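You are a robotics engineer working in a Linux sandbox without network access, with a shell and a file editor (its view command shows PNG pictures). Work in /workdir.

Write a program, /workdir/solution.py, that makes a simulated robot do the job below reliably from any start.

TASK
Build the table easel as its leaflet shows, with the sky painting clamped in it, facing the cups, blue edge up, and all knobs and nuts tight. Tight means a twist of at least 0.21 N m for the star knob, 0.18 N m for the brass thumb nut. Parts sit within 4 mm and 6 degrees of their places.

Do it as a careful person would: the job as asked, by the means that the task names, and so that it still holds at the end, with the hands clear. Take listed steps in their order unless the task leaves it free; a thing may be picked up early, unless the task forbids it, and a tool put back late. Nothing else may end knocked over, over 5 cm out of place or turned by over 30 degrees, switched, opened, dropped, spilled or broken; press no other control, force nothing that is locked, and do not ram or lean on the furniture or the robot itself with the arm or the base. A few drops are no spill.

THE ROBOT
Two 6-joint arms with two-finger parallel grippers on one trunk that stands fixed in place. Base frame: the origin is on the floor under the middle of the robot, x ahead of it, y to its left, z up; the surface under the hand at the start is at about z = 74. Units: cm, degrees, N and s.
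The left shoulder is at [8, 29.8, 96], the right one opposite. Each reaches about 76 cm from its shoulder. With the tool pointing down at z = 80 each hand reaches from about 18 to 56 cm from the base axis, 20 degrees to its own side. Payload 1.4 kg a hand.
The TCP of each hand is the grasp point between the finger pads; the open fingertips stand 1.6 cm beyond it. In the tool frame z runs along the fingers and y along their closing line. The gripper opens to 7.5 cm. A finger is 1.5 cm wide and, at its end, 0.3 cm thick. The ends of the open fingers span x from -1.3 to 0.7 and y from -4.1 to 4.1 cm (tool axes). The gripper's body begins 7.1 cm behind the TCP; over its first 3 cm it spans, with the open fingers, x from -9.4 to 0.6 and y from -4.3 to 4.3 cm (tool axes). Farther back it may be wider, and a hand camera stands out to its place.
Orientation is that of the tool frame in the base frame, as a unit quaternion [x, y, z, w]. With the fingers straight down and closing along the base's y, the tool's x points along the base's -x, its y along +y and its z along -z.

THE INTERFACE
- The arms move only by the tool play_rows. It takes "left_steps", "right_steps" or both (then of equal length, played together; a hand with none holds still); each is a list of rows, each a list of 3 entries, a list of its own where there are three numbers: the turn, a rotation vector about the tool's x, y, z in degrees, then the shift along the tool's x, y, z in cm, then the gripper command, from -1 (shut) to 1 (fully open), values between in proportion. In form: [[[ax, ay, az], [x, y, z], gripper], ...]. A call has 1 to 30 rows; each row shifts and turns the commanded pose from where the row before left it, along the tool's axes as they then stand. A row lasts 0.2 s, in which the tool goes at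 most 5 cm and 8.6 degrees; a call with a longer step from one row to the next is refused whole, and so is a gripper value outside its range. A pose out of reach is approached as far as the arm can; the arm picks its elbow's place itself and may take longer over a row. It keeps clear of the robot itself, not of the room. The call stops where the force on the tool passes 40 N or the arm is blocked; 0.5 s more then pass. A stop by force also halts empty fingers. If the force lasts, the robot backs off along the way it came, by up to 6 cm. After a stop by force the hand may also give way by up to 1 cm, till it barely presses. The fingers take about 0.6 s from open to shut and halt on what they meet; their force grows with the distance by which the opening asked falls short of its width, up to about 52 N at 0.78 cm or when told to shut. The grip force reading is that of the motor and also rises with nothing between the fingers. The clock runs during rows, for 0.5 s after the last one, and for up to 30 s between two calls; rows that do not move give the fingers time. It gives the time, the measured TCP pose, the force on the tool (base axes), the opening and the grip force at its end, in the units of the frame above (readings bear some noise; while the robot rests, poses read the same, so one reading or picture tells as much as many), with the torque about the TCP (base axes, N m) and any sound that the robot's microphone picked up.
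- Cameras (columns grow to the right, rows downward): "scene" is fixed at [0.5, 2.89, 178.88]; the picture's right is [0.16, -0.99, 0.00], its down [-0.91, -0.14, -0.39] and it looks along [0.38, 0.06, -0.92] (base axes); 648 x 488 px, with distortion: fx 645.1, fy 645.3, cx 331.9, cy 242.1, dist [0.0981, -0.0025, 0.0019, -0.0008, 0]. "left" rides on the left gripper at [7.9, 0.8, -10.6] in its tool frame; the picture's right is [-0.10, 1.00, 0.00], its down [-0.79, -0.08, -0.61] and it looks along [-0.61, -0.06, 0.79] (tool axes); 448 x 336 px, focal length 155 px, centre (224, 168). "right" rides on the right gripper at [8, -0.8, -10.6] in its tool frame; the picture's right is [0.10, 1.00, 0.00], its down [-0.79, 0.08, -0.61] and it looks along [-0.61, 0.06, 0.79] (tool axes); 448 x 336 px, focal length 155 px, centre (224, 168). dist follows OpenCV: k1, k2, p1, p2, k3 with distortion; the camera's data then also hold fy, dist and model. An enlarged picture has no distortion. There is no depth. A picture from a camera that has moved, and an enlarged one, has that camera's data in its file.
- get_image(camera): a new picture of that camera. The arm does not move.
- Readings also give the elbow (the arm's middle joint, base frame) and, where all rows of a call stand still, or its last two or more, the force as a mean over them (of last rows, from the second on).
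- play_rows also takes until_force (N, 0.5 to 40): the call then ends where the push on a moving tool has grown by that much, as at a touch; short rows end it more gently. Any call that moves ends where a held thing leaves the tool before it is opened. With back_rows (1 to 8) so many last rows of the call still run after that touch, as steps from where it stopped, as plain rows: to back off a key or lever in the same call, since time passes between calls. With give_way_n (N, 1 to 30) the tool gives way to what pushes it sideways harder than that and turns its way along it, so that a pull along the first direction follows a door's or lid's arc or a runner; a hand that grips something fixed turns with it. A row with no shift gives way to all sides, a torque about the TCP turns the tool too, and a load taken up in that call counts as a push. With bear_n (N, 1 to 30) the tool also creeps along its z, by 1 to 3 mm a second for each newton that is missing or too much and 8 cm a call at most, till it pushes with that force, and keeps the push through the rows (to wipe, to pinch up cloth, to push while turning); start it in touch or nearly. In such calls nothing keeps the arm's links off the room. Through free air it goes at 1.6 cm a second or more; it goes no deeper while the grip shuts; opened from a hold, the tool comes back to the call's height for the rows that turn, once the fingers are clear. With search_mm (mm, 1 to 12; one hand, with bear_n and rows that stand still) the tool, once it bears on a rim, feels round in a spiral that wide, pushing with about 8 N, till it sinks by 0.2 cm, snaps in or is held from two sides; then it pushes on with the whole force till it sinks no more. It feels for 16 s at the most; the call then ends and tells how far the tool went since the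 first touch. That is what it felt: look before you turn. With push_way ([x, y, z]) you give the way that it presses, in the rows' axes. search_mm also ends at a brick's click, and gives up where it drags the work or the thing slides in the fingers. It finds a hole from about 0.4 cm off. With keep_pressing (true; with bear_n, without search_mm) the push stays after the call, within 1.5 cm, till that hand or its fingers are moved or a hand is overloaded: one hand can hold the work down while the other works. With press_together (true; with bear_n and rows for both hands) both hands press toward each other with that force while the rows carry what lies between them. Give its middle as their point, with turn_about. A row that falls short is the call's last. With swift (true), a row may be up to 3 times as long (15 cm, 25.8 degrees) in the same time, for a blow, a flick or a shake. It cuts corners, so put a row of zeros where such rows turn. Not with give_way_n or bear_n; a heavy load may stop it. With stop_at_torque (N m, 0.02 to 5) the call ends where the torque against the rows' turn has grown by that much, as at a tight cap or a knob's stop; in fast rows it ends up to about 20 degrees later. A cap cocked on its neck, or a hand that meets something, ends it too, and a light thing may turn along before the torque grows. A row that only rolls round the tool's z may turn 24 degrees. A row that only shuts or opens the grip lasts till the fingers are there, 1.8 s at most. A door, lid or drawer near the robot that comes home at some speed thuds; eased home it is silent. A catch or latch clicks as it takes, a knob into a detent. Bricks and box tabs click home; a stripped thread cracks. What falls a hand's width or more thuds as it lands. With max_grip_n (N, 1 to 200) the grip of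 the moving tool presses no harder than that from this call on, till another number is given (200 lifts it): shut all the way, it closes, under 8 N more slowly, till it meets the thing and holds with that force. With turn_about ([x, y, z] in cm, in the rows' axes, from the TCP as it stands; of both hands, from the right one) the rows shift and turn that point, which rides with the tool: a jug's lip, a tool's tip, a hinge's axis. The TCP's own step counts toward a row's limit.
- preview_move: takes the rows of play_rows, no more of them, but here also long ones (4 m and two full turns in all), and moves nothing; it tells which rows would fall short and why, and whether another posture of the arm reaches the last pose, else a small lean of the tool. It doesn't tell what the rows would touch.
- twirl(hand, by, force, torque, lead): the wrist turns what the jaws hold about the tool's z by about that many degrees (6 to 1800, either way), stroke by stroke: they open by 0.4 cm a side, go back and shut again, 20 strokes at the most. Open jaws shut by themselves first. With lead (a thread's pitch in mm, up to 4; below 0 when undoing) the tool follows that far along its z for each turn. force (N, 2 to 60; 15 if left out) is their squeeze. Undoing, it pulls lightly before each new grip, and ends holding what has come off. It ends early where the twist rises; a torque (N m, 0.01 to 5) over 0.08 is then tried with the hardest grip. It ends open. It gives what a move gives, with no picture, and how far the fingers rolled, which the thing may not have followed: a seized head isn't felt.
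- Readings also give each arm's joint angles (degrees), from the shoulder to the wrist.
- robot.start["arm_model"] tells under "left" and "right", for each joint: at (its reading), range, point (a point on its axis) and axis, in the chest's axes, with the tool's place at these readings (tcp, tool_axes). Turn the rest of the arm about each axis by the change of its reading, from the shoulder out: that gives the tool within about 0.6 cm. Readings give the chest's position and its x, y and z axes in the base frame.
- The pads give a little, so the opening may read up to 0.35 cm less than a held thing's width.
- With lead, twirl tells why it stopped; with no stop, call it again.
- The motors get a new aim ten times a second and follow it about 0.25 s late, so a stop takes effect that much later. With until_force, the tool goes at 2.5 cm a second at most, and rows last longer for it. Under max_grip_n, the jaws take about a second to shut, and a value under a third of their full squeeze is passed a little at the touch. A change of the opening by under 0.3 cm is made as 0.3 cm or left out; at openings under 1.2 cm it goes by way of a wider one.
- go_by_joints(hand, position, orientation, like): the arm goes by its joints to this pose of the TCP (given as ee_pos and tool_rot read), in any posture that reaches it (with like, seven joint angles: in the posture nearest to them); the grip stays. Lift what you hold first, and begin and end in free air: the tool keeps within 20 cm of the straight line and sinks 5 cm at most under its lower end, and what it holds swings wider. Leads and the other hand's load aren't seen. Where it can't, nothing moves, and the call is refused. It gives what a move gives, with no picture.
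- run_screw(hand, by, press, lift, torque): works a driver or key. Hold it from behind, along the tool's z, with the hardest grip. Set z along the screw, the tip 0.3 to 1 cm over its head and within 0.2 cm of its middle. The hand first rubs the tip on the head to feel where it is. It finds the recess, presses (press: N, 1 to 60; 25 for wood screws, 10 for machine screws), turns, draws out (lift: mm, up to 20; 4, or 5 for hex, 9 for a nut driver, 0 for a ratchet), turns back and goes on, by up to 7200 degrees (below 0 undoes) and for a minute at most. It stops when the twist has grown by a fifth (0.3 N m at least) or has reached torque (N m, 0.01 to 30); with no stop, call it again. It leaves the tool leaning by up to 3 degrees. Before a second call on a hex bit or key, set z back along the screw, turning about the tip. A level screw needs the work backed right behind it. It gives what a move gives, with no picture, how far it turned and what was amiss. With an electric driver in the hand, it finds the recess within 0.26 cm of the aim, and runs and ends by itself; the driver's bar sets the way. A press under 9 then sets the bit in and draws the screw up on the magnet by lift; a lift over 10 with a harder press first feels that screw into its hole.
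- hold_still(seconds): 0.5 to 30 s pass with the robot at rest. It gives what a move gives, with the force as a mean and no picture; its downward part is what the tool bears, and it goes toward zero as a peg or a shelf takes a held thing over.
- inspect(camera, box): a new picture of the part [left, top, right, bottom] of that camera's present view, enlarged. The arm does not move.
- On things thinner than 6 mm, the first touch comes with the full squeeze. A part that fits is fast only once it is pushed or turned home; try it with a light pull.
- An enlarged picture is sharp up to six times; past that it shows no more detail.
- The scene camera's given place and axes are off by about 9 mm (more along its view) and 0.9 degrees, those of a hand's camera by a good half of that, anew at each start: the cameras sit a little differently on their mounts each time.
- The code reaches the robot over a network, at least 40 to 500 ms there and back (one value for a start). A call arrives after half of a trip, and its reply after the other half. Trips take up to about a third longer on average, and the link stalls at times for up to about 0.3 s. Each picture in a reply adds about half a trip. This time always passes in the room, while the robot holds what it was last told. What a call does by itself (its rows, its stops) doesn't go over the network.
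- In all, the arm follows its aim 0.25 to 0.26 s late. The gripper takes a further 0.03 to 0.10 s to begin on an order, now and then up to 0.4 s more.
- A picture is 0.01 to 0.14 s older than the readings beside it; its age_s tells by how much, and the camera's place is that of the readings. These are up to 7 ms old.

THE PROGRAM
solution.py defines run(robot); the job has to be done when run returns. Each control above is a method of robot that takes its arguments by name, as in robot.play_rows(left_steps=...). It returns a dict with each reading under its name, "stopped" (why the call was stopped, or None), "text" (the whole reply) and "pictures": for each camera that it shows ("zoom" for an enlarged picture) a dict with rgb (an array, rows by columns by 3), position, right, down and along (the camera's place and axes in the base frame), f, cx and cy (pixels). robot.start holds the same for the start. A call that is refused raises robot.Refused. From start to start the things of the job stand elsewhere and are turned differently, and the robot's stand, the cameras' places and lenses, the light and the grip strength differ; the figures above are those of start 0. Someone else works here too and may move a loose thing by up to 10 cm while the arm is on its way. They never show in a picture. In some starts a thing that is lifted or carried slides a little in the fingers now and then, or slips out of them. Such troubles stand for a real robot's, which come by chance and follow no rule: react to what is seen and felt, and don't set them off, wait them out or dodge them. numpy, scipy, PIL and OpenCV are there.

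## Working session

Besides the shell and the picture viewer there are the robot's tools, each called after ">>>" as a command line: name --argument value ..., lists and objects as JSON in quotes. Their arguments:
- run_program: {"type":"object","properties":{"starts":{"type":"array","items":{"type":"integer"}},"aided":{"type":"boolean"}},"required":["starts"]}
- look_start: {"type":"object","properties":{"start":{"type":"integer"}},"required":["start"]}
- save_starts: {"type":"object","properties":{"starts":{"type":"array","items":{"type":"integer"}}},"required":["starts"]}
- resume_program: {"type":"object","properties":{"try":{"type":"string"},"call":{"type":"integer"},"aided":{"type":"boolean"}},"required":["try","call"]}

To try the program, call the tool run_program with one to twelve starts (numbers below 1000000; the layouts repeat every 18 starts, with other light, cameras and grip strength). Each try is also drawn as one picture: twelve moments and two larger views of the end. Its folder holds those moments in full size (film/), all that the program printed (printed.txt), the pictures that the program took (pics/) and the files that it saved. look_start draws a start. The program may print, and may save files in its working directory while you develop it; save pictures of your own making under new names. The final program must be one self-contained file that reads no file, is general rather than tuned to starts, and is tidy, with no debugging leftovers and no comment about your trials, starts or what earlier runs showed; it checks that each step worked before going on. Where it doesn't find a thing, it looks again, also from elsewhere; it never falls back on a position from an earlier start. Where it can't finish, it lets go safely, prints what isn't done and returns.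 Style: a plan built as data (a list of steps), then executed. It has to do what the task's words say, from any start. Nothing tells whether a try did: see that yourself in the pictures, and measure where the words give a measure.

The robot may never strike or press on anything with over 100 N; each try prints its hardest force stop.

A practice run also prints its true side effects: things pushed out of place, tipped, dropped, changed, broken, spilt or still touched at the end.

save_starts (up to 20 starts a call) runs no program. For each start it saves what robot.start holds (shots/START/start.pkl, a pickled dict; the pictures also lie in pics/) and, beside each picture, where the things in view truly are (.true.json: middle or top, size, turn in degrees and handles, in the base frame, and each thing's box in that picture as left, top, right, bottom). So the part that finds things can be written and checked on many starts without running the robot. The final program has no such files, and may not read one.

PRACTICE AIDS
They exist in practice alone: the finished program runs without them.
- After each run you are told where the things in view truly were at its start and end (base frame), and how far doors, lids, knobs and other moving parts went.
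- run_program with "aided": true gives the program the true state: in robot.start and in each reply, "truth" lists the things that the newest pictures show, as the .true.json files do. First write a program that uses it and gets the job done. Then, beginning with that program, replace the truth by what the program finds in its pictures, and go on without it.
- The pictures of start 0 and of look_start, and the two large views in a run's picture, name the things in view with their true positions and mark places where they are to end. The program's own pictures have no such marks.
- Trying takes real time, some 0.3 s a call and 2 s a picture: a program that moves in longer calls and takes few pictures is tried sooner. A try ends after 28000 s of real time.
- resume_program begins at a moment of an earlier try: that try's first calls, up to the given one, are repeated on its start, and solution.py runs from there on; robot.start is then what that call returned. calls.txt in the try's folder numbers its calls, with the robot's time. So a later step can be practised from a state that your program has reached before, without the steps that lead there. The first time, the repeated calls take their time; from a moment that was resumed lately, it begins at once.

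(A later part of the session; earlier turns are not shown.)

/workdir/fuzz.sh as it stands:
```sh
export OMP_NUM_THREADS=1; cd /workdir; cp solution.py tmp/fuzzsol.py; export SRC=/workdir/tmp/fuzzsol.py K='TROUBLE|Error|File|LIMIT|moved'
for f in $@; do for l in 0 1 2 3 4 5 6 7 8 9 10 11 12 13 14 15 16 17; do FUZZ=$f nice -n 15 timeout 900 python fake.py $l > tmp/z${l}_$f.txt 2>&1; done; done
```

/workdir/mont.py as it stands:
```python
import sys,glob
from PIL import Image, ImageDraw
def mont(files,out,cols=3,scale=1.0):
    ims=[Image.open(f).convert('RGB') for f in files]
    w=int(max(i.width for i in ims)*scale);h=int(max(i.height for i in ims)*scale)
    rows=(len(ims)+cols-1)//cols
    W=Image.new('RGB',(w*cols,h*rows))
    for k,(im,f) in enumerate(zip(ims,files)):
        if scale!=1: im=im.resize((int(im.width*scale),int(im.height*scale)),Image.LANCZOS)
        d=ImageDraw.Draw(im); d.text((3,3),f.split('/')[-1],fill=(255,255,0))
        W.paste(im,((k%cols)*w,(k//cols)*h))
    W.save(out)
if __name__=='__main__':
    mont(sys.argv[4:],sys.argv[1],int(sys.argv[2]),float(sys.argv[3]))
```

>>> run_program --starts '[144,145,155,152,153,157,160,161]' --aided true

```text
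start 144: the program ran to its end; ended at 2835 s after 1301 calls; force stops 0; side effects: none; picture: runs/042_start144/film.png
truly, at the start (base frame, cm): easel base middle [33.2, 14.8, 77.5], turned -94.0 degrees; foot beam middle [17.6, 14.1, 75.8], turned -91.0 degrees; easel upright middle [28.1, 32.2, 74.9], turned -88.0 degrees; ledge peg middle [22.4, 20.0, 76.4], turned 104.0 degrees; dipper cup middle [17.8, -2.4, 75.7], turned -95.0 degrees; easel upright middle [28.3, 37.6, 74.9], turned -85.0 degrees; ledge peg middle [22.4, 24.3, 76.4], turned -16.0 degrees; dipper cup middle [59.1, -2.0, 75.7], turned 117.0 degrees; canvas ledge middle [29.3, 48.8, 76.0], turned -168.0 degrees; sky painting middle [44.1, -16.2, 81.3], turned -86.0 degrees; top clamp middle [32.9, -9.6, 75.1], turned -87.0 degrees; head rail middle [23.8, -7.6, 74.6], turned 86.0 degrees; star knob middle [27.3, -26.1, 74.7], turned 91.0 degrees; brass thumb nut middle [46.3, 35.1, 74.7], turned 81.0 degrees; star knob middle [33.3, -25.3, 74.7], turned 0.0 degrees; brass thumb nut middle [49.8, 8.3, 74.7], turned -87.0 degrees
truly, at the end (base frame, cm): easel base middle [36.2, 11.1, 77.5], turned -51.0 degrees; foot beam middle [39.0, 13.5, 77.8], turned -51.0 degrees; easel upright middle [42.0, 9.5, 89.1], turned -51.0 degrees; dipper cup middle [37.6, 3.2, 76.7], turned 139.0 degrees; easel upright middle [35.8, 17.3, 89.1], turned -51.0 degrees; dipper cup middle [28.7, 14.0, 76.7], turned 156.0 degrees; canvas ledge middle [38.1, 12.7, 83.8], turned -51.0 degrees; sky painting middle [37.4, 11.9, 90.5], turned -51.0 degrees; top clamp middle [38.1, 12.7, 97.5], turned -51.0 degrees; head rail middle [38.9, 13.4, 100.4], turned 129.0 degrees; star knob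 middle [45.4, 5.7, 80.3], turned -21.0 degrees; brass thumb nut middle [35.7, 17.2, 101.7], turned 13.0 degrees; star knob middle [32.8, 21.2, 80.3], turned 86.0 degrees; brass thumb nut middle [42.0, 9.5, 101.7], turned -95.0 degrees; long stretcher bar middle [17.5, -64.0, 75.7], turned 90.0 degrees; short stretcher bar middle [25.5, -38.5, 75.7], turned -90.0 degrees
The easel is built.

start 145: the program ran to its end; ended at 3292 s after 1607 calls; force stops 0; side effects: none; picture: runs/042_start145/film.png
truly, at the start (base frame, cm): easel base middle [38.9, 10.4, 77.5], turned 95.0 degrees; foot beam middle [53.0, 10.1, 75.8], turned -95.0 degrees; easel upright middle [45.9, 27.5, 74.9], turned -94.0 degrees; ledge peg middle [48.1, 47.4, 76.4], turned -57.0 degrees; dipper cup middle [33.6, -24.5, 75.7], turned 63.0 degrees; easel upright middle [42.9, 33.0, 74.9], turned -95.0 degrees; ledge peg middle [68.8, 24.4, 76.4], turned -44.0 degrees; dipper cup middle [44.4, -29.4, 75.7], turned 17.0 degrees; canvas ledge middle [42.7, 39.8, 76.0], turned -2.0 degrees; sky painting middle [60.8, -15.9, 81.3], turned -89.0 degrees; top clamp middle [46.4, -13.8, 75.1], turned -102.0 degrees; head rail middle [32.1, -11.2, 74.6], turned -95.0 degrees; star knob middle [55.0, -23.3, 74.7], turned -78.0 degrees; brass thumb nut middle [59.7, 33.0, 74.7], turned 20.0 degrees; star knob middle [55.9, -7.7, 74.7], turned 21.0 degrees; brass thumb nut middle [62.3, 4.0, 74.7], turned 58.0 degrees
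truly, at the end (base frame, cm): easel base middle [42.3, 11.2, 77.5], turned -61.0 degrees; foot beam middle [45.5, 13.1, 77.8], turned 119.0 degrees; easel upright middle [47.8, 8.7, 89.1], turned -61.0 degrees; dipper cup middle [33.6, -24.5, 75.7], turned 63.0 degrees; easel upright middle [42.9, 17.4, 89.1], turned -61.0 degrees; dipper cup middle [44.4, -29.4, 75.7], turned 17.0 degrees; canvas ledge middle [44.4, 12.5, 83.9], turned -61.0 degrees; sky painting middle [59.4, -15.8, 81.3], turned -85.0 degrees; top clamp middle [46.4, -13.8, 75.1], turned -102.0 degrees; head rail middle [32.1, -11.2, 74.6], turned -95.0 degrees; star knob middle [40.7, 21.8, 80.3], turned 146.0 degrees; brass thumb nut middle [59.7, 33.0, 74.7], turned 20.0 degrees; brass thumb nut middle [62.3, 4.0, 74.7], turned 58.0 degrees; long stretcher bar middle [32.5, -69.0, 75.7], turned 90.0 degrees
Stopped, because the left hand was stopped. Not done: mount painting; mount top clamp; mount head rail; mount left nut; tighten left nut; mount right nut; tighten right nut; mount left cup; mount right cup.

start 155: the program ran to its end; ended at 1885 s after 854 calls; force stops 0; side effects: none; picture: runs/042_start155/film.png
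truly, at the start (base frame, cm): easel base middle [30.1, 7.1, 77.5], turned -88.0 degrees; foot beam middle [18.1, 13.3, 75.8], turned -88.0 degrees; easel upright middle [30.6, 28.0, 74.9], turned -90.0 degrees; ledge peg middle [44.3, 10.9, 76.4], turned 152.0 degrees; dipper cup middle [29.1, -30.4, 75.7], turned 78.0 degrees; easel upright middle [34.3, 35.2, 74.9], turned -90.0 degrees; ledge peg middle [53.9, 12.8, 76.4], turned -56.0 degrees; dipper cup middle [18.8, -25.9, 75.7], turned 119.0 degrees; canvas ledge middle [29.7, 43.3, 76.0], turned -167.0 degrees; sky painting middle [47.9, -16.6, 81.3], turned -75.0 degrees; top clamp middle [35.9, -17.3, 75.1], turned -81.0 degrees; head rail middle [18.4, -11.8, 74.6], turned -96.0 degrees; star knob middle [50.8, 2.1, 74.7], turned 147.0 degrees; brass thumb nut middle [54.0, 22.1, 74.7], turned 130.0 degrees; star knob middle [42.1, 4.4, 74.7], turned -112.0 degrees; brass thumb nut middle [23.9, -13.7, 74.7], turned -141.0 degrees
truly, at the end (base frame, cm): easel base middle [36.2, 4.1, 77.5], turned -61.0 degrees; foot beam middle [39.5, 5.8, 77.8], turned -61.0 degrees; easel upright middle [37.0, 10.1, 89.1], turned -61.0 degrees; ledge peg middle [36.4, 9.7, 81.2], turned -74.0 degrees; dipper cup middle [29.1, -30.4, 75.7], turned 78.0 degrees; easel upright middle [41.9, 1.3, 89.1], turned -61.0 degrees; ledge peg middle [41.3, 1.0, 81.2], turned 118.0 degrees; canvas ledge middle [38.5, 5.2, 83.8], turned -60.0 degrees; sky painting middle [37.7, 4.6, 90.5], turned -61.0 degrees; top clamp middle [38.6, 5.1, 97.5], turned -61.0 degrees; head rail middle [18.4, -11.8, 74.6], turned -96.0 degrees; star knob middle [44.4, -2.8, 80.3], turned 134.0 degrees; brass thumb nut middle [54.0, 22.1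, 74.7], turned 130.0 degrees; star knob middle [34.6, 14.6, 80.3], turned -110.0 degrees; brass thumb nut middle [23.9, -13.7, 74.7], turned -141.0 degrees; long stretcher bar middle [17.5, -69.0, 75.7], turned 90.0 degrees
Stopped, because no hand can bring the rail to its seat. Not done: mount head rail; mount left nut; tighten left nut; mount right nut; tighten right nut; mount left cup; mount right cup.

start 152: the program ran to its end; ended at 2607 s after 1205 calls; force stops 0; side effects: none; picture: runs/042_start152/film.png
truly, at the start (base frame, cm): easel base middle [42.3, 16.6, 77.5], turned -85.0 degrees; foot beam middle [27.9, 18.0, 75.8], turned -96.0 degrees; easel upright middle [46.7, 32.9, 74.9], turned -92.0 degrees; ledge peg middle [61.1, 26.7, 76.4], turned 99.0 degrees; dipper cup middle [31.9, -22.8, 75.7], turned -101.0 degrees; easel upright middle [40.6, 38.2, 74.9], turned -90.0 degrees; ledge peg middle [51.7, 49.9, 76.4], turned -171.0 degrees; dipper cup middle [35.7, -14.7, 75.7], turned -110.0 degrees; canvas ledge middle [36.8, 44.9, 76.0], turned -6.0 degrees; sky painting middle [54.8, -14.8, 81.3], turned -70.0 degrees; top clamp middle [44.5, -10.5, 75.1], turned -90.0 degrees; head rail middle [27.3, -7.9, 74.6], turned -100.0 degrees; star knob middle [35.2, -2.0, 74.7], turned 19.0 degrees; brass thumb nut middle [59.9, 13.8, 74.7], turned -42.0 degrees; star knob middle [65.2, 1.6, 74.7], turned 113.0 degrees; brass thumb nut middle [56.4, 1.9, 74.7], turned 8.0 degrees
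truly, at the end (base frame, cm): easel base middle [23.6, 3.8, 77.5], turned -52.0 degrees; foot beam middle [26.4, 6.2, 77.8], turned -52.0 degrees; easel upright middle [29.4, 2.2, 89.1], turned -52.0 degrees; dipper cup middle [31.9, -22.8, 75.7], turned -101.0 degrees; easel upright middle [23.3, 10.0, 89.1], turned -52.0 degrees; ledge peg middle [28.9, 1.7, 81.2], turned 131.0 degrees; dipper cup middle [35.7, -14.7, 75.7], turned -110.0 degrees; canvas ledge middle [25.5, 5.4, 83.8], turned -52.0 degrees; sky painting middle [25.2, 4.2, 90.5], turned -52.0 degrees; top clamp middle [25.5, 5.4, 97.5], turned -52.0 degrees; head rail middle [26.2, 6.1, 100.4], turned -52.0 degrees; star knob middle [20.3, 14.0, 80.3], turned 62.0 degrees; brass thumb nut middle [29.4, 2.2, 101.7], turned -82.0 degrees; star knob middle [32.7, -1.7, 80.3], turned 135.0 degrees; brass thumb nut middle [23.2, 10.0, 101.7], turned -32.0 degrees; long stretcher bar middle [27.5, -64.0, 75.7], turned 90.0 degrees
Stopped, because no hand can bring the cup to its seat. Not done: mount left cup; mount right cup.

start 153: the program ran to its end; ended at 3039 s after 1579 calls; force stops 0; side effects: none; picture: runs/042_start153/film.png
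truly, at the start (base frame, cm): easel base middle [44.1, 16.3, 77.5], turned -88.0 degrees; foot beam middle [26.5, 17.3, 75.8], turned -86.0 degrees; easel upright middle [40.6, 33.0, 74.9], turned -90.0 degrees; ledge peg middle [32.1, 15.0, 76.4], turned 45.0 degrees; dipper cup middle [26.2, -19.7, 75.7], turned -12.0 degrees; easel upright middle [40.1, 36.8, 74.9], turned -92.0 degrees; ledge peg middle [58.9, -1.5, 76.4], turned -20.0 degrees; dipper cup middle [37.7, -21.5, 75.7], turned 152.0 degrees; canvas ledge middle [38.3, 48.4, 76.0], turned 11.0 degrees; sky painting middle [67.2, -7.0, 81.3], turned -117.0 degrees; top clamp middle [48.9, -10.1, 75.1], turned -71.0 degrees; head rail middle [27.8, -8.7, 74.6], turned -95.0 degrees; star knob middle [39.3, -2.3, 74.7], turned 93.0 degrees; brass thumb nut middle [56.7, 3.9, 74.7], turned 119.0 degrees; star knob middle [60.2, -20.2, 74.7], turned -136.0 degrees; brass thumb nut middle [56.8, 37.5, 74.7], turned 68.0 degrees
truly, at the end (base frame, cm): easel base middle [43.4, 7.2, 77.5], turned -144.0 degrees; foot beam middle [45.6, 4.2, 77.8], turned -144.0 degrees; easel upright middle [49.7, 7.1, 89.1], turned -144.0 degrees; ledge peg middle [41.1, 2.0, 81.2], turned -145.0 degrees; dipper cup middle [26.2, -19.7, 75.7], turned -12.0 degrees; easel upright middle [41.6, 1.3, 89.1], turned -144.0 degrees; ledge peg middle [49.0, 8.0, 81.2], turned 35.0 degrees; dipper cup middle [37.7, -21.5, 75.7], turned 152.0 degrees; canvas ledge middle [32.9, 24.2, 76.0], turned -120.0 degrees; sky painting middle [67.2, -7.0, 81.3], turned -117.0 degrees; top clamp middle [48.9, -10.1, 75.1], turned -71.0 degrees; head rail middle [27.8, -8.7, 74.6], turned -95.0 degrees; star knob middle [53.7, 10.0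, 80.3], turned 69.0 degrees; brass thumb nut middle [56.7, 3.9, 74.7], turned 119.0 degrees; star knob middle [37.4, -1.6, 80.3], turned 104.0 degrees; brass thumb nut middle [56.8, 37.5, 74.7], turned 68.0 degrees
Stopped, because the ledge does not go in. Not done: mount ledge; mount painting; mount top clamp; mount head rail; mount left nut; tighten left nut; mount right nut; tighten right nut; mount left cup; mount right cup.

start 157: the program ran to its end; ended at 1451 s after 707 calls; force stops 0; side effects: none; picture: runs/042_start157/film.png
truly, at the start (base frame, cm): easel base middle [40.5, 3.1, 77.5], turned -96.0 degrees; foot beam middle [25.8, 5.8, 75.8], turned -88.0 degrees; easel upright middle [42.6, 22.2, 74.9], turned -93.0 degrees; ledge peg middle [63.2, -3.1, 76.4], turned 52.0 degrees; dipper cup middle [27.7, -27.8, 75.7], turned 9.0 degrees; easel upright middle [39.0, 27.7, 74.9], turned -88.0 degrees; ledge peg middle [60.7, 30.0, 76.4], turned 107.0 degrees; dipper cup middle [39.1, -22.4, 75.7], turned 67.0 degrees; canvas ledge middle [35.5, 38.0, 76.0], turned 9.0 degrees; sky painting middle [56.0, -22.5, 81.3], turned -86.0 degrees; top clamp middle [46.7, -23.8, 75.1], turned -88.0 degrees; head rail middle [27.0, -14.9, 74.6], turned -96.0 degrees; star knob middle [34.5, -30.2, 74.7], turned -179.0 degrees; brass thumb nut middle [58.0, -3.1, 74.7], turned 117.0 degrees; star knob middle [52.7, -4.0, 74.7], turned 20.0 degrees; brass thumb nut middle [68.4, -13.5, 74.7], turned -25.0 degrees
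truly, at the end (base frame, cm): easel base middle [36.4, 1.8, 77.5], turned -60.0 degrees; foot beam middle [39.7, 3.8, 77.8], turned -60.0 degrees; easel upright middle [37.1, 8.1, 89.1], turned -60.0 degrees; dipper cup middle [27.7, -27.8, 75.7], turned 9.0 degrees; easel upright middle [42.1, -0.6, 89.1], turned -60.0 degrees; dipper cup middle [39.1, -22.4, 75.7], turned 67.0 degrees; canvas ledge middle [38.7, 3.2, 83.9], turned -60.0 degrees; sky painting middle [37.9, 2.6, 90.5], turned -60.0 degrees; top clamp middle [42.4, -30.0, 75.1], turned 1.0 degrees; head rail middle [27.0, -14.9, 74.6], turned -96.0 degrees; brass thumb nut middle [58.0, -3.1, 74.7], turned 117.0 degrees; star knob middle [34.6, 12.3, 80.3], turned 52.0 degrees; brass thumb nut middle [68.4, -13.5, 74.7], turned -25.0 degrees; long stretcher bar middle [27.5, -74.0, 75.7], turned 90.0 degrees
Stopped, because a pose is out of the right arm's reach. Not done: mount top clamp; mount head rail; mount left nut; tighten left nut; mount right nut; tighten right nut; mount left cup; mount right cup.

start 160: the program ran to its end; ended at 2537 s after 1290 calls; force stops 0; side effects: none; picture: runs/042_start160/film.png
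truly, at the start (base frame, cm): easel base middle [38.7, 16.4, 77.5], turned -84.0 degrees; foot beam middle [23.2, 15.3, 75.8], turned -81.0 degrees; easel upright middle [37.4, 33.3, 74.9], turned -89.0 degrees; ledge peg middle [54.8, 1.9, 76.4], turned -58.0 degrees; dipper cup middle [30.1, -13.6, 75.7], turned 87.0 degrees; easel upright middle [37.9, 38.3, 74.9], turned -88.0 degrees; ledge peg middle [57.1, 8.3, 76.4], turned -124.0 degrees; dipper cup middle [32.7, -24.5, 75.7], turned 99.0 degrees; canvas ledge middle [39.3, 46.1, 76.0], turned 11.0 degrees; sky painting middle [49.9, -13.1, 81.3], turned -83.0 degrees; top clamp middle [39.4, -6.6, 75.1], turned -97.0 degrees; head rail middle [22.8, -7.7, 74.6], turned -82.0 degrees; star knob middle [51.8, 7.8, 74.7], turned 69.0 degrees; brass thumb nut middle [46.6, -0.4, 74.7], turned 74.0 degrees; star knob middle [31.2, -6.4, 74.7], turned -37.0 degrees; brass thumb nut middle [65.4, 1.5, 74.7], turned 169.0 degrees
truly, at the end (base frame, cm): easel base middle [38.2, 13.8, 77.5], turned -49.0 degrees; foot beam middle [41.0, 16.3, 77.8], turned -49.0 degrees; easel upright middle [44.2, 12.4, 89.1], turned -49.0 degrees; ledge peg middle [43.6, 11.9, 81.2], turned 130.0 degrees; dipper cup middle [39.7, 5.9, 76.7], turned -172.0 degrees; easel upright middle [37.7, 20.0, 89.1], turned -49.0 degrees; ledge peg middle [37.1, 19.6, 81.2], turned 145.0 degrees; dipper cup middle [30.6, 16.5, 76.7], turned -177.0 degrees; canvas ledge middle [40.1, 15.5, 83.8], turned -49.0 degrees; sky painting middle [39.4, 14.7, 90.5], turned -49.0 degrees; top clamp middle [40.1, 15.5, 97.5], turned -49.0 degrees; head rail middle [40.9, 16.1, 100.4], turned -50.0 degrees; star knob middle [47.5, 8.7, 80.3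], turned 63.0 degrees; brass thumb nut middle [44.1, 12.4, 101.7], turned 33.0 degrees; star knob middle [34.5, 23.8, 80.3], turned 8.0 degrees; brass thumb nut middle [37.6, 19.9, 101.7], turned 116.0 degrees
The easel is built.

start 161: the program ran to its end; ended at 2445 s after 1317 calls; force stops 0; side effects: none; picture: runs/042_start161/film.png
truly, at the start (base frame, cm): easel base middle [45.4, 5.9, 77.5], turned -89.0 degrees; foot beam middle [26.5, 6.9, 75.8], turned -91.0 degrees; easel upright middle [38.9, 21.6, 74.9], turned -90.0 degrees; ledge peg middle [35.4, -1.1, 76.4], turned 71.0 degrees; dipper cup middle [45.1, -28.4, 75.7], turned 96.0 degrees; easel upright middle [38.6, 26.2, 74.9], turned -89.0 degrees; ledge peg middle [65.3, -4.7, 76.4], turned -135.0 degrees; dipper cup middle [38.5, -30.7, 75.7], turned -174.0 degrees; canvas ledge middle [52.4, 36.6, 76.0], turned 12.0 degrees; sky painting middle [58.9, -22.2, 81.3], turned -66.0 degrees; top clamp middle [44.4, -16.6, 75.1], turned -85.0 degrees; head rail middle [31.7, -19.7, 74.6], turned 108.0 degrees; star knob middle [56.5, -9.1, 74.7], turned 16.0 degrees; brass thumb nut middle [59.6, 5.0, 74.7], turned 132.0 degrees; star knob middle [34.2, 16.4, 74.7], turned 154.0 degrees; brass thumb nut middle [61.3, 27.7, 74.7], turned -163.0 degrees
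truly, at the end (base frame, cm): easel base middle [38.2, 13.6, 77.5], turned -61.0 degrees; foot beam middle [41.5, 15.5, 77.8], turned -60.0 degrees; easel upright middle [38.9, 19.8, 89.1], turned -60.0 degrees; dipper cup middle [31.3, 17.8, 76.7], turned 145.0 degrees; dipper cup middle [38.2, 5.5, 76.7], turned -107.0 degrees; canvas ledge middle [40.5, 14.9, 83.8], turned -60.0 degrees; sky painting middle [39.5, 14.4, 90.5], turned -60.0 degrees; top clamp middle [40.4, 14.9, 97.5], turned -60.0 degrees; head rail middle [41.3, 15.4, 100.4], turned 119.0 degrees; star knob middle [46.4, 6.8, 80.3], turned 24.0 degrees; brass thumb nut middle [43.8, 11.1, 101.7], turned 132.0 degrees; star knob middle [36.5, 24.2, 80.3], turned -118.0 degrees; brass thumb nut middle [38.8, 19.7, 101.7], turned 160.0 degrees; long stretcher bar middle [27.5, -74.0, 75.7], turned 90.0 degrees
The easel is built.
```

```bash
cd /workdir; cat lg.sh; for s in 144 160 161 145 155; do echo == $s; grep -E "TROUBLE|shift|touch|again|sweep|END" runs/042_start$s/log.txt | grep -v play | cut -c1-170 | head -40; done
```

```text
#!/bin/bash
# lg.sh [run] [pattern to drop] : the log of a run, without plays and studies
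d=$(ls -d /workdir/runs/${1:-*}* | tail -1); grep -vE "  (${2:-play|study})" $d/log.txt | cut -c1-${W:-200}
== 144
 898 #385 shift nut left 0 [54.  3. 74.] [  0.   0. -30.]
 977 #413 shift base left 0 [36. 12. 74.] [  0.   0. -50.]
1018 #431 shift ledge left 14 [45. 45. 74.] [  0.   0. -45.]
1031 #434 TROUBLE lay_ready the ledge is not where it was
1037 #443 again ledge 0.99 [34.41 44.27 74.  ] [  -0.    -0.  -169.6] [29.17 48.73 74.  ] [  -0.    -0.  -167.9]
1458 #634 shift ledge left 14 [33. 45. 74.] [  0.   0. -30.]
2835 #1301 END cpu 297 real 3109
== 160
 700 #330 shift clamp left 0 [36. -9. 74.] [  0.   0. -45.]
 773 #350 shift base left 0 [38. 14. 74.] [  0.   0. -50.]
 815 #370 shift ledge left 6 [42. 51. 74.] [0. 0. 0.]
 862 #391 shift nut left 2 [ 39. -21.  74.] [  -0.   -0. -105.]
1489 #718 touch painting right [40.12 10.14 91.95] [-42.9 103.5  30. ] [[0.7, 0.6, -0.0]]
1785 #889 touch nut left [ 36.95  20.44 104.92] [ 18.3 139.   -6.7] [[-0.0, -0.0, -0.4]]
2537 #1290 END cpu 309 real 3072
== 161
 432 #206 shift painting left 13 [33. -9. 74.] [  0.   0. -60.]
 770 #378 shift upright left 1 [22.78 33.1  74.9 ] [-80.9  46.7 -46.7]
 837 #396 shift upright left 3 [24.   2.8 74.9] [  -0.  -127.3  127.3]
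 877 #417 shift base left 1 [38. 14. 74.] [  0.   0. -60.]
 919 #439 shift peg right 7 [ 51. -15.  74.] [ 0.  0. 30.]
1520 #784 touch painting right [39.46  9.88 92.04] [-28.7 107.1  20.1] [[0.8, 0.4, -0.0]]
2445 #1317 END cpu 310 real 3024
== 145
 717 #351 touch painting right [ 62.64 -16.08  88.94] [-18.3 139.    6.7] [[-0.0, 0.0, 0.0], [-4.5, 0.0, 0.0]]
 750 #370 again painting 1.1 [ 60.51 -15.86  74.8 ] [  0.    0.  -88.8] [ 56.92 -15.9   74.8 ] [  0.    0.  -89.1]
 750 #370 touch painting right [ 62.15 -15.99  88.94] [-18.3 139.    6.7] [[-0.0, 0.0, 0.0], [-4.5, 0.0, 0.0]]
 793 #392 again painting 0.96 [ 60.33 -15.84  74.8 ] [  0.    0.  -88.8] [ 56.65 -15.92  74.8 ] [  0.    0.  -89.2]
 793 #392 touch painting right [ 61.97 -15.96  88.94] [-18.3 139.    6.7] [[-0.0, 0.0, 0.0], [-4.5, 0.0, 0.0]]
 848 #421 again painting 0.88 [ 60.3  -15.88  74.8 ] [  0.    0.  -88.7] [ 56.52 -15.89  74.8 ] [  0.    0.  -89.2]
 848 #421 touch painting right [ 61.94 -16.01  88.94] [-18.3 139.    6.7] [[-0.0, 0.0, 0.0], [-4.5, 0.0, 0.0]]
 917 #454 again painting 0.96 [ 60.15 -15.8   74.8 ] [  0.    0.  -88.7] [ 56.48 -15.88  74.8 ] [  0.   0. -89.]
 917 #454 shift base left 2 [38. 10. 74.] [  0.   0. -70.]
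 984 #469 TROUBLE face_easel the left hand was stopped
 984 #469 shift base left 2 [40. 10. 74.] [  0.   0. -60.]
1380 #680 shift ledge left 6 [48. 42. 74.] [  0.   0. -15.]
1505 #748 touch painting right [ 61.88 -16.07  88.94] [-18.3 139.    6.7] [[-0.0, 0.0, 0.0], [-5.5, 0.0, 0.0]]
1578 #782 again painting 1.04 [ 60.18 -15.87  74.8 ] [  0.    0.  -88.7] [ 55.38 -15.93  74.8 ] [  0.    0.  -88.8]
1578 #782 touch painting right [ 61.82 -15.99  88.94] [-18.3 139.    6.7] [[-0.0, 0.0, 0.0], [-5.5, 0.0, 0.0]]
1648 #816 again painting 1.03 [ 60.09 -15.87  74.8 ] [  0.    0.  -88.7] [ 55.37 -15.84  74.8 ] [  0.    0.  -89.1]
1648 #816 touch painting right [ 61.73 -16.    88.94] [-18.3 139.    6.7] [[-0.0, 0.0, 0.0], [-5.5, 0.0, 0.0]]
1720 #851 again painting 0.88 [ 59.71 -15.91  74.8 ] [  0.    0.  -89.4] [ 55.26 -15.82  74.8 ] [  0.    0.  -89.1]
1720 #851 touch painting right [ 60.72 -15.39  88.78] [-129.5   99.4  -17.5] [[-0.0, 0.0, 0.0], [-5.5, 0.0, 0.0]]
1791 #885 again painting 1.08 [ 60.09 -16.1   74.8 ] [  0.    0.  -86.4] [ 54.87 -15.89  74.8 ] [  0.    0.  -89.5]
1791 #885 touch painting right [ 61.1  -15.58  88.78] [-129.5   99.4  -17.5] [[-0.0, 0.0, 0.0], [-4.5, 0.0, 0.0]]
1864 #920 again painting 1.1 [ 60.04 -16.06  74.8 ] [  0.    0.  -86.3] [ 56.26 -16.07  74.8 ] [  0.   0. -87.]
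1864 #920 touch painting right [ 61.05 -15.54  88.78] [-129.5   99.4  -17.5] [[-0.0, 0.0, 0.0], [-4.5, 0.0, 0.0]]
1935 #955 again painting 1.0 [ 60.09 -16.08  74.8 ] [  0.    0.  -86.1] [ 56.19 -16.07  74.8 ] [  0.    0.  -86.3]
1935 #955 touch painting right [ 61.73 -16.2   88.94] [-18.3 139.    6.7] [[-0.0, 0.0, 0.0], [-4.5, 0.0, 0.0]]
2002 #989 again painting 0.92 [ 59.94 -16.1   74.8 ] [  0.    0.  -86.3] [ 56.24 -16.02  74.8 ] [  0.    0.  -86.4]
2002 #989 touch painting right [ 60.95 -15.58  88.78] [-129.5   99.4  -17.5] [[-0.0, 0.0, 0.0], [-4.5, 0.0, 0.0]]
2071 #1022 again painting 1.09 [ 59.99 -16.07  74.8 ] [  0.    0.  -86.1] [ 56.08 -16.13  74.8 ] [  0.    0.  -86.4]
2071 #1022 TROUBLE mount no hand can bring the painting to its seat
2071 #1022 touch painting right [ 61.   -15.55  88.78] [-129.5   99.4  -17.5] [[-0.0, 0.0, 0.0], [-4.5, 0.0, 0.0]]
2137 #1056 again painting 0.97 [ 59.87 -16.04  74.8 ] [  0.    0.  -85.9] [ 56.17 -16.08  74.8 ] [  0.    0.  -86.5]
2137 #1056 touch painting right [ 60.88 -15.52  88.78] [-129.5   99.4  -17.5] [[-0.0, 0.0, 0.0], [-4.5, 0.0, 0.0]]
2207 #1090 again painting 1.08 [ 59.39 -16.07  74.8 ] [  0.    0.  -86.1] [ 56.06 -16.05  74.8 ] [  0.    0.  -86.5]
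2207 #1090 touch painting right [ 60.4  -15.55  88.78] [-129.5   99.4  -17.5] [[-0.0, 0.0, 0.0], [-4.5, 0.0, 0.0]]
2278 #1125 again painting 1.03 [ 59.38 -16.05  74.8 ] [  0.    0.  -85.9] [ 55.58 -16.07  74.8 ] [  0.    0.  -86.6]
2278 #1125 touch painting right [ 60.4  -15.53  88.78] [-129.5   99.4  -17.5] [[-0.0, 0.0, 0.0], [-4.5, 0.0, 0.0]]
2344 #1159 again painting 1.1 [ 59.08 -16.09  74.8 ] [  0.    0.  -85.8] [ 55.51 -16.1   74.8 ] [  0.    0.  -85.9]
2344 #1159 touch painting right [ 60.09 -15.57  88.78] [-129.5   99.4  -17.5] [[-0.0, 0.0, 0.0], [-4.5, 0.0, 0.0]]
2407 #1191 again painting 1.09 [ 59.02 -16.11  74.8 ] [  0.    0.  -85.6] [ 55.21 -16.11  74.8 ] [  0.    0.  -85.8]
2407 #1191 touch painting right [ 60.03 -15.59  88.78] [-129.5   99.4  -17.5] [[-0.0, 0.0, 0.0], [-4.5, 0.0, 0.0]]
== 155
 747 #345 shift clamp right 1 [ 33. -21.  74.] [  0.   0. -45.]
 822 #366 shift base left 0 [36.  4. 74.] [  0.   0. -60.]
 868 #386 shift painting left 5 [57. -3. 74.] [  0.   0. -45.]
 938 #409 shift cup right 5 [ 45. -30.  74.] [ 0.  0. 75.]
1023 #447 TROUBLE mount the upright is not where it was
1029 #456 again upright 1.04 [23.68 26.56 74.9 ] [-69.1  69.6 -69.6] [17.22 27.98 74.9 ] [-69.4  69.1 -69.1]
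1394 #641 shift ledge left 14 [48. 36. 74.] [  0.   0. -60.]
1394 #641 TROUBLE mount the left hand can't draw back
1394 #641 shift ledge left 12 [48. 39. 74.] [  0.   0. -60.]
1394 #641 TROUBLE mount the left hand can't draw back
1452 #665 shift ledge left 17 [48. 39. 74.] [  0.   0. -60.]
1678 #776 TROUBLE mount the left hand falls short
1743 #813 TROUBLE mount no hand can bring the rail to its seat
1743 #813 TROUBLE mount no hand can bring the rail to its seat
1817 #834 TROUBLE mount no hand can bring the rail to its seat
1817 #834 TROUBLE mount no hand can bring the rail to its seat
1817 #834 TROUBLE mount no hand can bring the rail to its seat
1884 #854 TROUBLE mount no hand can bring the rail to its seat
1884 #854 TROUBLE mount no hand can bring the rail to its seat
1884 #854 TROUBLE mount no hand can bring the rail to its seat
1884 #854 END cpu 413 real 2475
```

```bash
cd /workdir; for s in 152 153 157; do echo == $s; grep -E "TROUBLE|shift|touch|again|sweep|END" runs/042_start$s/log.txt | grep -v play | cut -c1-170 | head -40; done; grep -L "is built" tmp/z*_*.txt | wc -l; ls tmp/z*_*.txt | wc -l
```

```text
== 152
 732 #344 shift base left 0 [40. 16. 74.] [  0.   0. -50.]
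 806 #364 shift nut left 2 [51.  0. 74.] [0. 0. 0.]
1368 #644 TROUBLE mount the left hand falls short
1382 #651 TROUBLE mount the left hand falls short
1436 #674 TROUBLE mount the base is not where it was
1450 #684 again base 0.79 [35.2  12.53 74.  ] [  0.    0.  -51.5] [39.2  15.66 74.  ] [  0.    0.  -51.5]
1461 #686 again base 0.79 [35.2  12.53 74.  ] [  0.    0.  -51.5] [39.2  15.66 74.  ] [  0.    0.  -51.5]
1468 #688 again base 0.79 [35.2  12.53 74.  ] [  0.    0.  -51.5] [39.2  15.66 74.  ] [  0.    0.  -51.5]
1474 #690 again base 0.79 [35.2  12.53 74.  ] [  0.    0.  -51.5] [39.2  15.66 74.  ] [  0.    0.  -51.5]
1481 #692 again base 0.88 [35.2  12.53 74.  ] [  0.    0.  -51.4] [39.2  15.66 74.  ] [  0.    0.  -51.5]
1549 #715 TROUBLE mount the base is not where it was
1564 #726 again base 0.85 [27.06  6.53 74.  ] [  0.    0.  -51.2] [28.    7.99 74.  ] [  0.    0.  -51.7]
1609 #740 TROUBLE mount the left hand falls short
1617 #742 TROUBLE mount the left arm was held up on its way
1681 #774 touch painting right [24.04  4.62 99.25] [-155.1   41.5   -7.3] [[-0.0, -0.0, -0.8]]
1797 #824 touch painting right [23.39  3.1  92.33] [-78.4  78.4 -20.1] [[0.7, 0.6, -0.0]]
1827 #835 shift rail right 14 [42. -9. 74.] [0. 0. 0.]
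1845 #842 TROUBLE mount the rail is not where it was
1853 #851 again rail 1.11 [ 23.62 -11.21  74.  ] [  0.    0.  121.9] [27.12 -7.98 74.  ] [ 0.   0.  79.9]
2489 #1163 TROUBLE mount no hand can bring the cup to its seat
2489 #1163 TROUBLE mount no hand can bring the cup to its seat
2550 #1185 TROUBLE mount no hand can bring the cup to its seat
2550 #1185 TROUBLE mount no hand can bring the cup to its seat
2550 #1185 TROUBLE mount no hand can bring the cup to its seat
2607 #1205 TROUBLE mount no hand can bring the cup to its seat
2607 #1205 TROUBLE mount no hand can bring the cup to its seat
2607 #1205 TROUBLE mount no hand can bring the cup to its seat
2607 #1205 END cpu 399 real 3225
== 153
 691 #335 shift base left 0 [40.  8. 74.] [  -0.   -0. -130.]
1202 #594 touch peg left [45.67 11.73 81.38] [ 56.8  98.4 -39.8] [[0.5, -0.6, -0.0]]
1251 #609 touch peg left [45.82 11.72 81.36] [ 56.8  98.4 -39.8] [[0.4, -0.5, -0.0]]
1266 #621 touch peg left [46.04 11.59 81.36] [ 56.8  98.4 -39.8] [[0.4, -0.5, -0.0]]
1283 #634 touch peg left [46.08 11.55 81.38] [ 56.8  98.4 -39.8] [[0.4, -0.5, -0.0]]
1297 #646 touch peg left [46.15 11.5  81.36] [ 56.8  98.4 -39.8] [[0.4, -0.5, -0.0]]
1309 #657 touch peg left [46.15 11.48 81.37] [ 56.8  98.4 -39.8] [[0.4, -0.5, -0.0]]
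1323 #669 TROUBLE mount the peg does not sit in its place
1323 #669 touch peg left [46.34 11.34 81.35] [ 56.8  98.4 -39.8] [[0.3, -0.4, -0.0]]
1340 #682 touch peg left [46.35 11.41 81.29] [ 56.8  98.4 -39.8] [[0.4, -0.5, -0.0]]
1357 #695 touch peg left [46.44 11.34 81.28] [ 56.8  98.4 -39.8] [[0.4, -0.5, -0.0]]
1371 #707 touch peg left [46.58 11.25 81.28] [ 56.8  98.4 -39.8] [[0.4, -0.5, -0.0]]
1385 #719 touch peg left [46.62 11.21 81.27] [ 56.8  98.4 -39.8] [[0.4, -0.5, -0.0]]
1400 #731 touch peg left [46.88 11.01 81.27] [ 56.8  98.4 -39.8] [[0.4, -0.6, -0.0]]
1414 #743 TROUBLE mount the peg does not sit in its place
1466 #768 shift ledge left 6 [30. 27. 74.] [  -0.   -0. -105.]
1892 #993 TROUBLE mount the ledge does not go in
2150 #1141 TROUBLE mount the ledge does not go in
2194 #1161 TROUBLE mount the base is not where it was
2206 #1165 TROUBLE mount the right arm was held up on its way
2215 #1169 TROUBLE mount the base is not where it was
2228 #1173 TROUBLE mount the right arm was held up on its way
2559 #1346 TROUBLE mount the ledge does not go in
2949 #1545 TROUBLE mount the ledge does not go in
2949 #1545 TROUBLE stand_clear a pose is out of the right arm's reach
2949 #1545 TROUBLE stand_clear a pose is out of the right arm's reach
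3011 #1567 TROUBLE stand_clear the right hand falls short
3039 #1579 END cpu 429 real 3599
== 157
 705 #347 shift base left 1 [36.  2. 74.] [  0.   0. -60.]
 787 #370 shift ledge left 6 [48. 42. 74.] [0. 0. 0.]
1323 #655 shift clamp right 0 [ 51. -18.  74.] [  0.   0. -15.]
1376 #674 TROUBLE mount the right hand falls short
1376 #674 shift clamp right 0 [ 51. -18.  74.] [  0.   0. -15.]
1384 #678 TROUBLE mount a pose is out of the right arm's reach
1394 #680 TROUBLE mount the right arm was held up on its way
1394 #680 shift clamp right 0 [ 51. -18.  74.] [  0.   0. -15.]
1394 #680 TROUBLE mount a pose is out of the right arm's reach
1394 #680 shift clamp right 0 [ 51. -18.  74.] [  0.   0. -15.]
1394 #680 TROUBLE mount a pose is out of the right arm's reach
1414 #693 shift clamp right 0 [ 51. -18.  74.] [  0.   0. -15.]
1414 #693 TROUBLE mount a pose is out of the right arm's reach
1414 #693 shift clamp right 0 [ 51. -18.  74.] [  0.   0. -15.]
1414 #693 TROUBLE mount a pose is out of the right arm's reach
1414 #693 shift clamp right 0 [ 51. -18.  74.] [  0.   0. -15.]
1414 #693 TROUBLE mount a pose is out of the right arm's reach
1451 #707 END cpu 215 real 1923
0
0grep: tmp/z*_*.txt: No such file or directory
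ls: cannot access 'tmp/z*_*.txt': No such file or directory
```

```bash
cd /workdir; (setsid nohup bash ./fuzz.sh 1 2 3 > tmp/fuzz.log 2>&1 &); grep -n "" runs/042_start157/log.txt | sed -n '/#655 shift/,/#693 shift/p' | cut -c1-230 | sed 's/ F \[.*gap/ gap/' | head -70
```

```text
869:1323 #655 shift clamp right 0 [ 51. -18.  74.] [  0.   0. -15.]
870:1331 #656   play l 24  [  5.83  61.17 108.1 ] gap 3.04 
871:1332 #657   play r 1  [  6.77 -60.93 107.9 ] gap 7.0 
872:1337 #658   play r 22  [ 46.66 -23.44  80.65] gap 7.0 
873:1337 #659   study 215 clamp 0.96/216 rail 0.97/37 cup 0.74/78 cup 0.76/86 robot 0.98/48 robot 1.00/49
874:1341 #660   play r 14  [ 46.83 -23.53  78.33] gap 7.0 
875:1344 #661   play r 10  [ 46.77 -23.79  78.17] gap 7.0 
876:1344 #662   study 216 clamp 0.99/244 cup 0.82/87 cup 0.62/98 robot 1.00/48 robot 1.00/49
877:1344 #662 align [-0.04 -0.1   0.13] [ 0.  -0.2 -0.1]
878:1348 #663   play r 15  [ 46.85 -23.67  75.85] gap 7.0 
879:1349 #664   play r 1 {'max_grip_n': 200} [ 46.9  -23.69  75.86] gap 5.74 
880:1351 #665   play r 7  [ 46.9  -23.7   80.14] gap 5.74 
881:1351 #666   study 217 clamp 0.97/244 rail 0.91/23 cup 0.78/81 cup 0.81/89
882:1351 #666 lifted [0.07 0.01 0.01] [ 0.4  0.  -0. ]
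883:1357 #667   play r 24  [ 50.95 -17.85  80.82] gap 5.74 
884:1361 #668   play r 15  [ 51.06 -18.05  78.33] gap 5.78 
885:1364 #669   play r 13  [ 50.99 -18.06  77.5 ] gap 5.74 
886:1366 #670   play r 10  [ 50.93 -17.98  77.38] gap 5.74 
887:1366 #671   study 218 base 0.42/80 beam 0.84/44 clamp 0.37/246 cup 0.33/33 nut 0.82/45
888:1366 #671   study 219 base 0.53/81 beam 0.59/44 clamp 0.95/203 cup 0.83/23 nut 0.93/44
889:1366 #671 seek clamp 0.16783216783216784 0.9468599033816425
890:1366 #671 align [ 0.11 -0.08 -0.71] [ -0.6 -15.    0.3]
891:1371 #672   play r 15  [ 50.73 -17.86  77.27] gap 5.78 
892:1374 #673   play r 10  [ 50.59 -17.83  77.11] gap 5.78 
893:1376 #674   play r 10  [ 50.49 -17.84  77.02] gap 5.78 
894:1376 #674 TROUBLE mount the right hand falls short
895:1376 #674 shift clamp right 0 [ 51. -18.  74.] [  0.   0. -15.]
896:1378 #675   play r 4  [ 51.9  -17.62  78.1 ] gap 5.78 
897:1382 #676   play r 15  [ 51.4  -17.8   77.02] gap 5.78 
898:1384 #677   play r 10  [ 51.32 -17.82  76.97] gap 5.78 
899:1384 #678   study 220 base 0.10/87 beam 0.45/65 clamp 0.54/204 cup 0.32/41 nut 0.02/46
900:1384 #678 align [0.08 0.28 0.4 ] [-0.7 -5.4 -0.3]
901:1384 #678 TROUBLE mount a pose is out of the right arm's reach
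902:1392 #679   play r 30  [ 27.63 -61.66  99.71] gap 5.78 
903:1394 #680   play r 10  [  6.65 -60.93 103.77] gap 5.74 
904:1394 #680 TROUBLE mount the right arm was held up on its way
905:1394 #680 shift clamp right 0 [ 51. -18.  74.] [  0.   0. -15.]
906:1394 #680 TROUBLE mount a pose is out of the right arm's reach
907:1394 #680 shift clamp right 0 [ 51. -18.  74.] [  0.   0. -15.]
908:1394 #680 TROUBLE mount a pose is out of the right arm's reach
909:1394 #686   study 221 base 0.95/889 beam 0.63/166 ledge 0.77/744 upright 0.70/256 upright 0.77/86 rail 0.99/494 painting 0.88/420 cup 0.66/100 cup 0.75/95 knob 0.69/49 nut 0.66/139 nut 0.79/135
910:1402 #687   play l 15  [30.86 44.96 96.1 ] gap 3.04 
911:1402 #688   study 222 base 0.84/160 beam 0.75/84 ledge 0.78/120 upright 0.58/12 upright 0.76/37 painting 0.96/24 knob 0.83/24 nut 0.69/16 nut 0.80/15
912:1405 #689   play l 13  [32.94 30.04 94.9 ] gap 3.04 
913:1405 #690   study 223 base 0.75/53 beam 0.82/44 ledge 0.87/38 clamp 0.31/35 upright 0.67/9 knob 0.71/17
914:1408 #691   play l 11  [41.82 21.65 97.12] gap 3.04 
915:1408 #692   study 224 base 0.97/166 beam 0.97/117 ledge 0.78/166 upright 0.55/132 upright 0.80/198 rail 0.77/22 painting 0.84/131 knob 0.76/33 nut 0.69/16 nut 0.62/13
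916:1414 #693   play l 21  [  5.69  60.71 107.76] gap 3.04 
917:1414 #693 shift clamp right 0 [ 51. -18.  74.] [  0.   0. -15.]
```

```bash
cd /workdir; python mont.py tmp/a.png 1 1.0 runs/042_start157/v219.jpg runs/042_start157/v217.jpg; grep -n "holder\|painting" src/c_parts.py src/f_plan.py
```

```text
src/c_parts.py:41:    painting = Shape().block(both(8.97), both(0.89), (0, 12.97))
src/c_parts.py:43:            "painting": painting, "clamp": clamp, "rail": rail, "nut": nut, "cup": cup}
```

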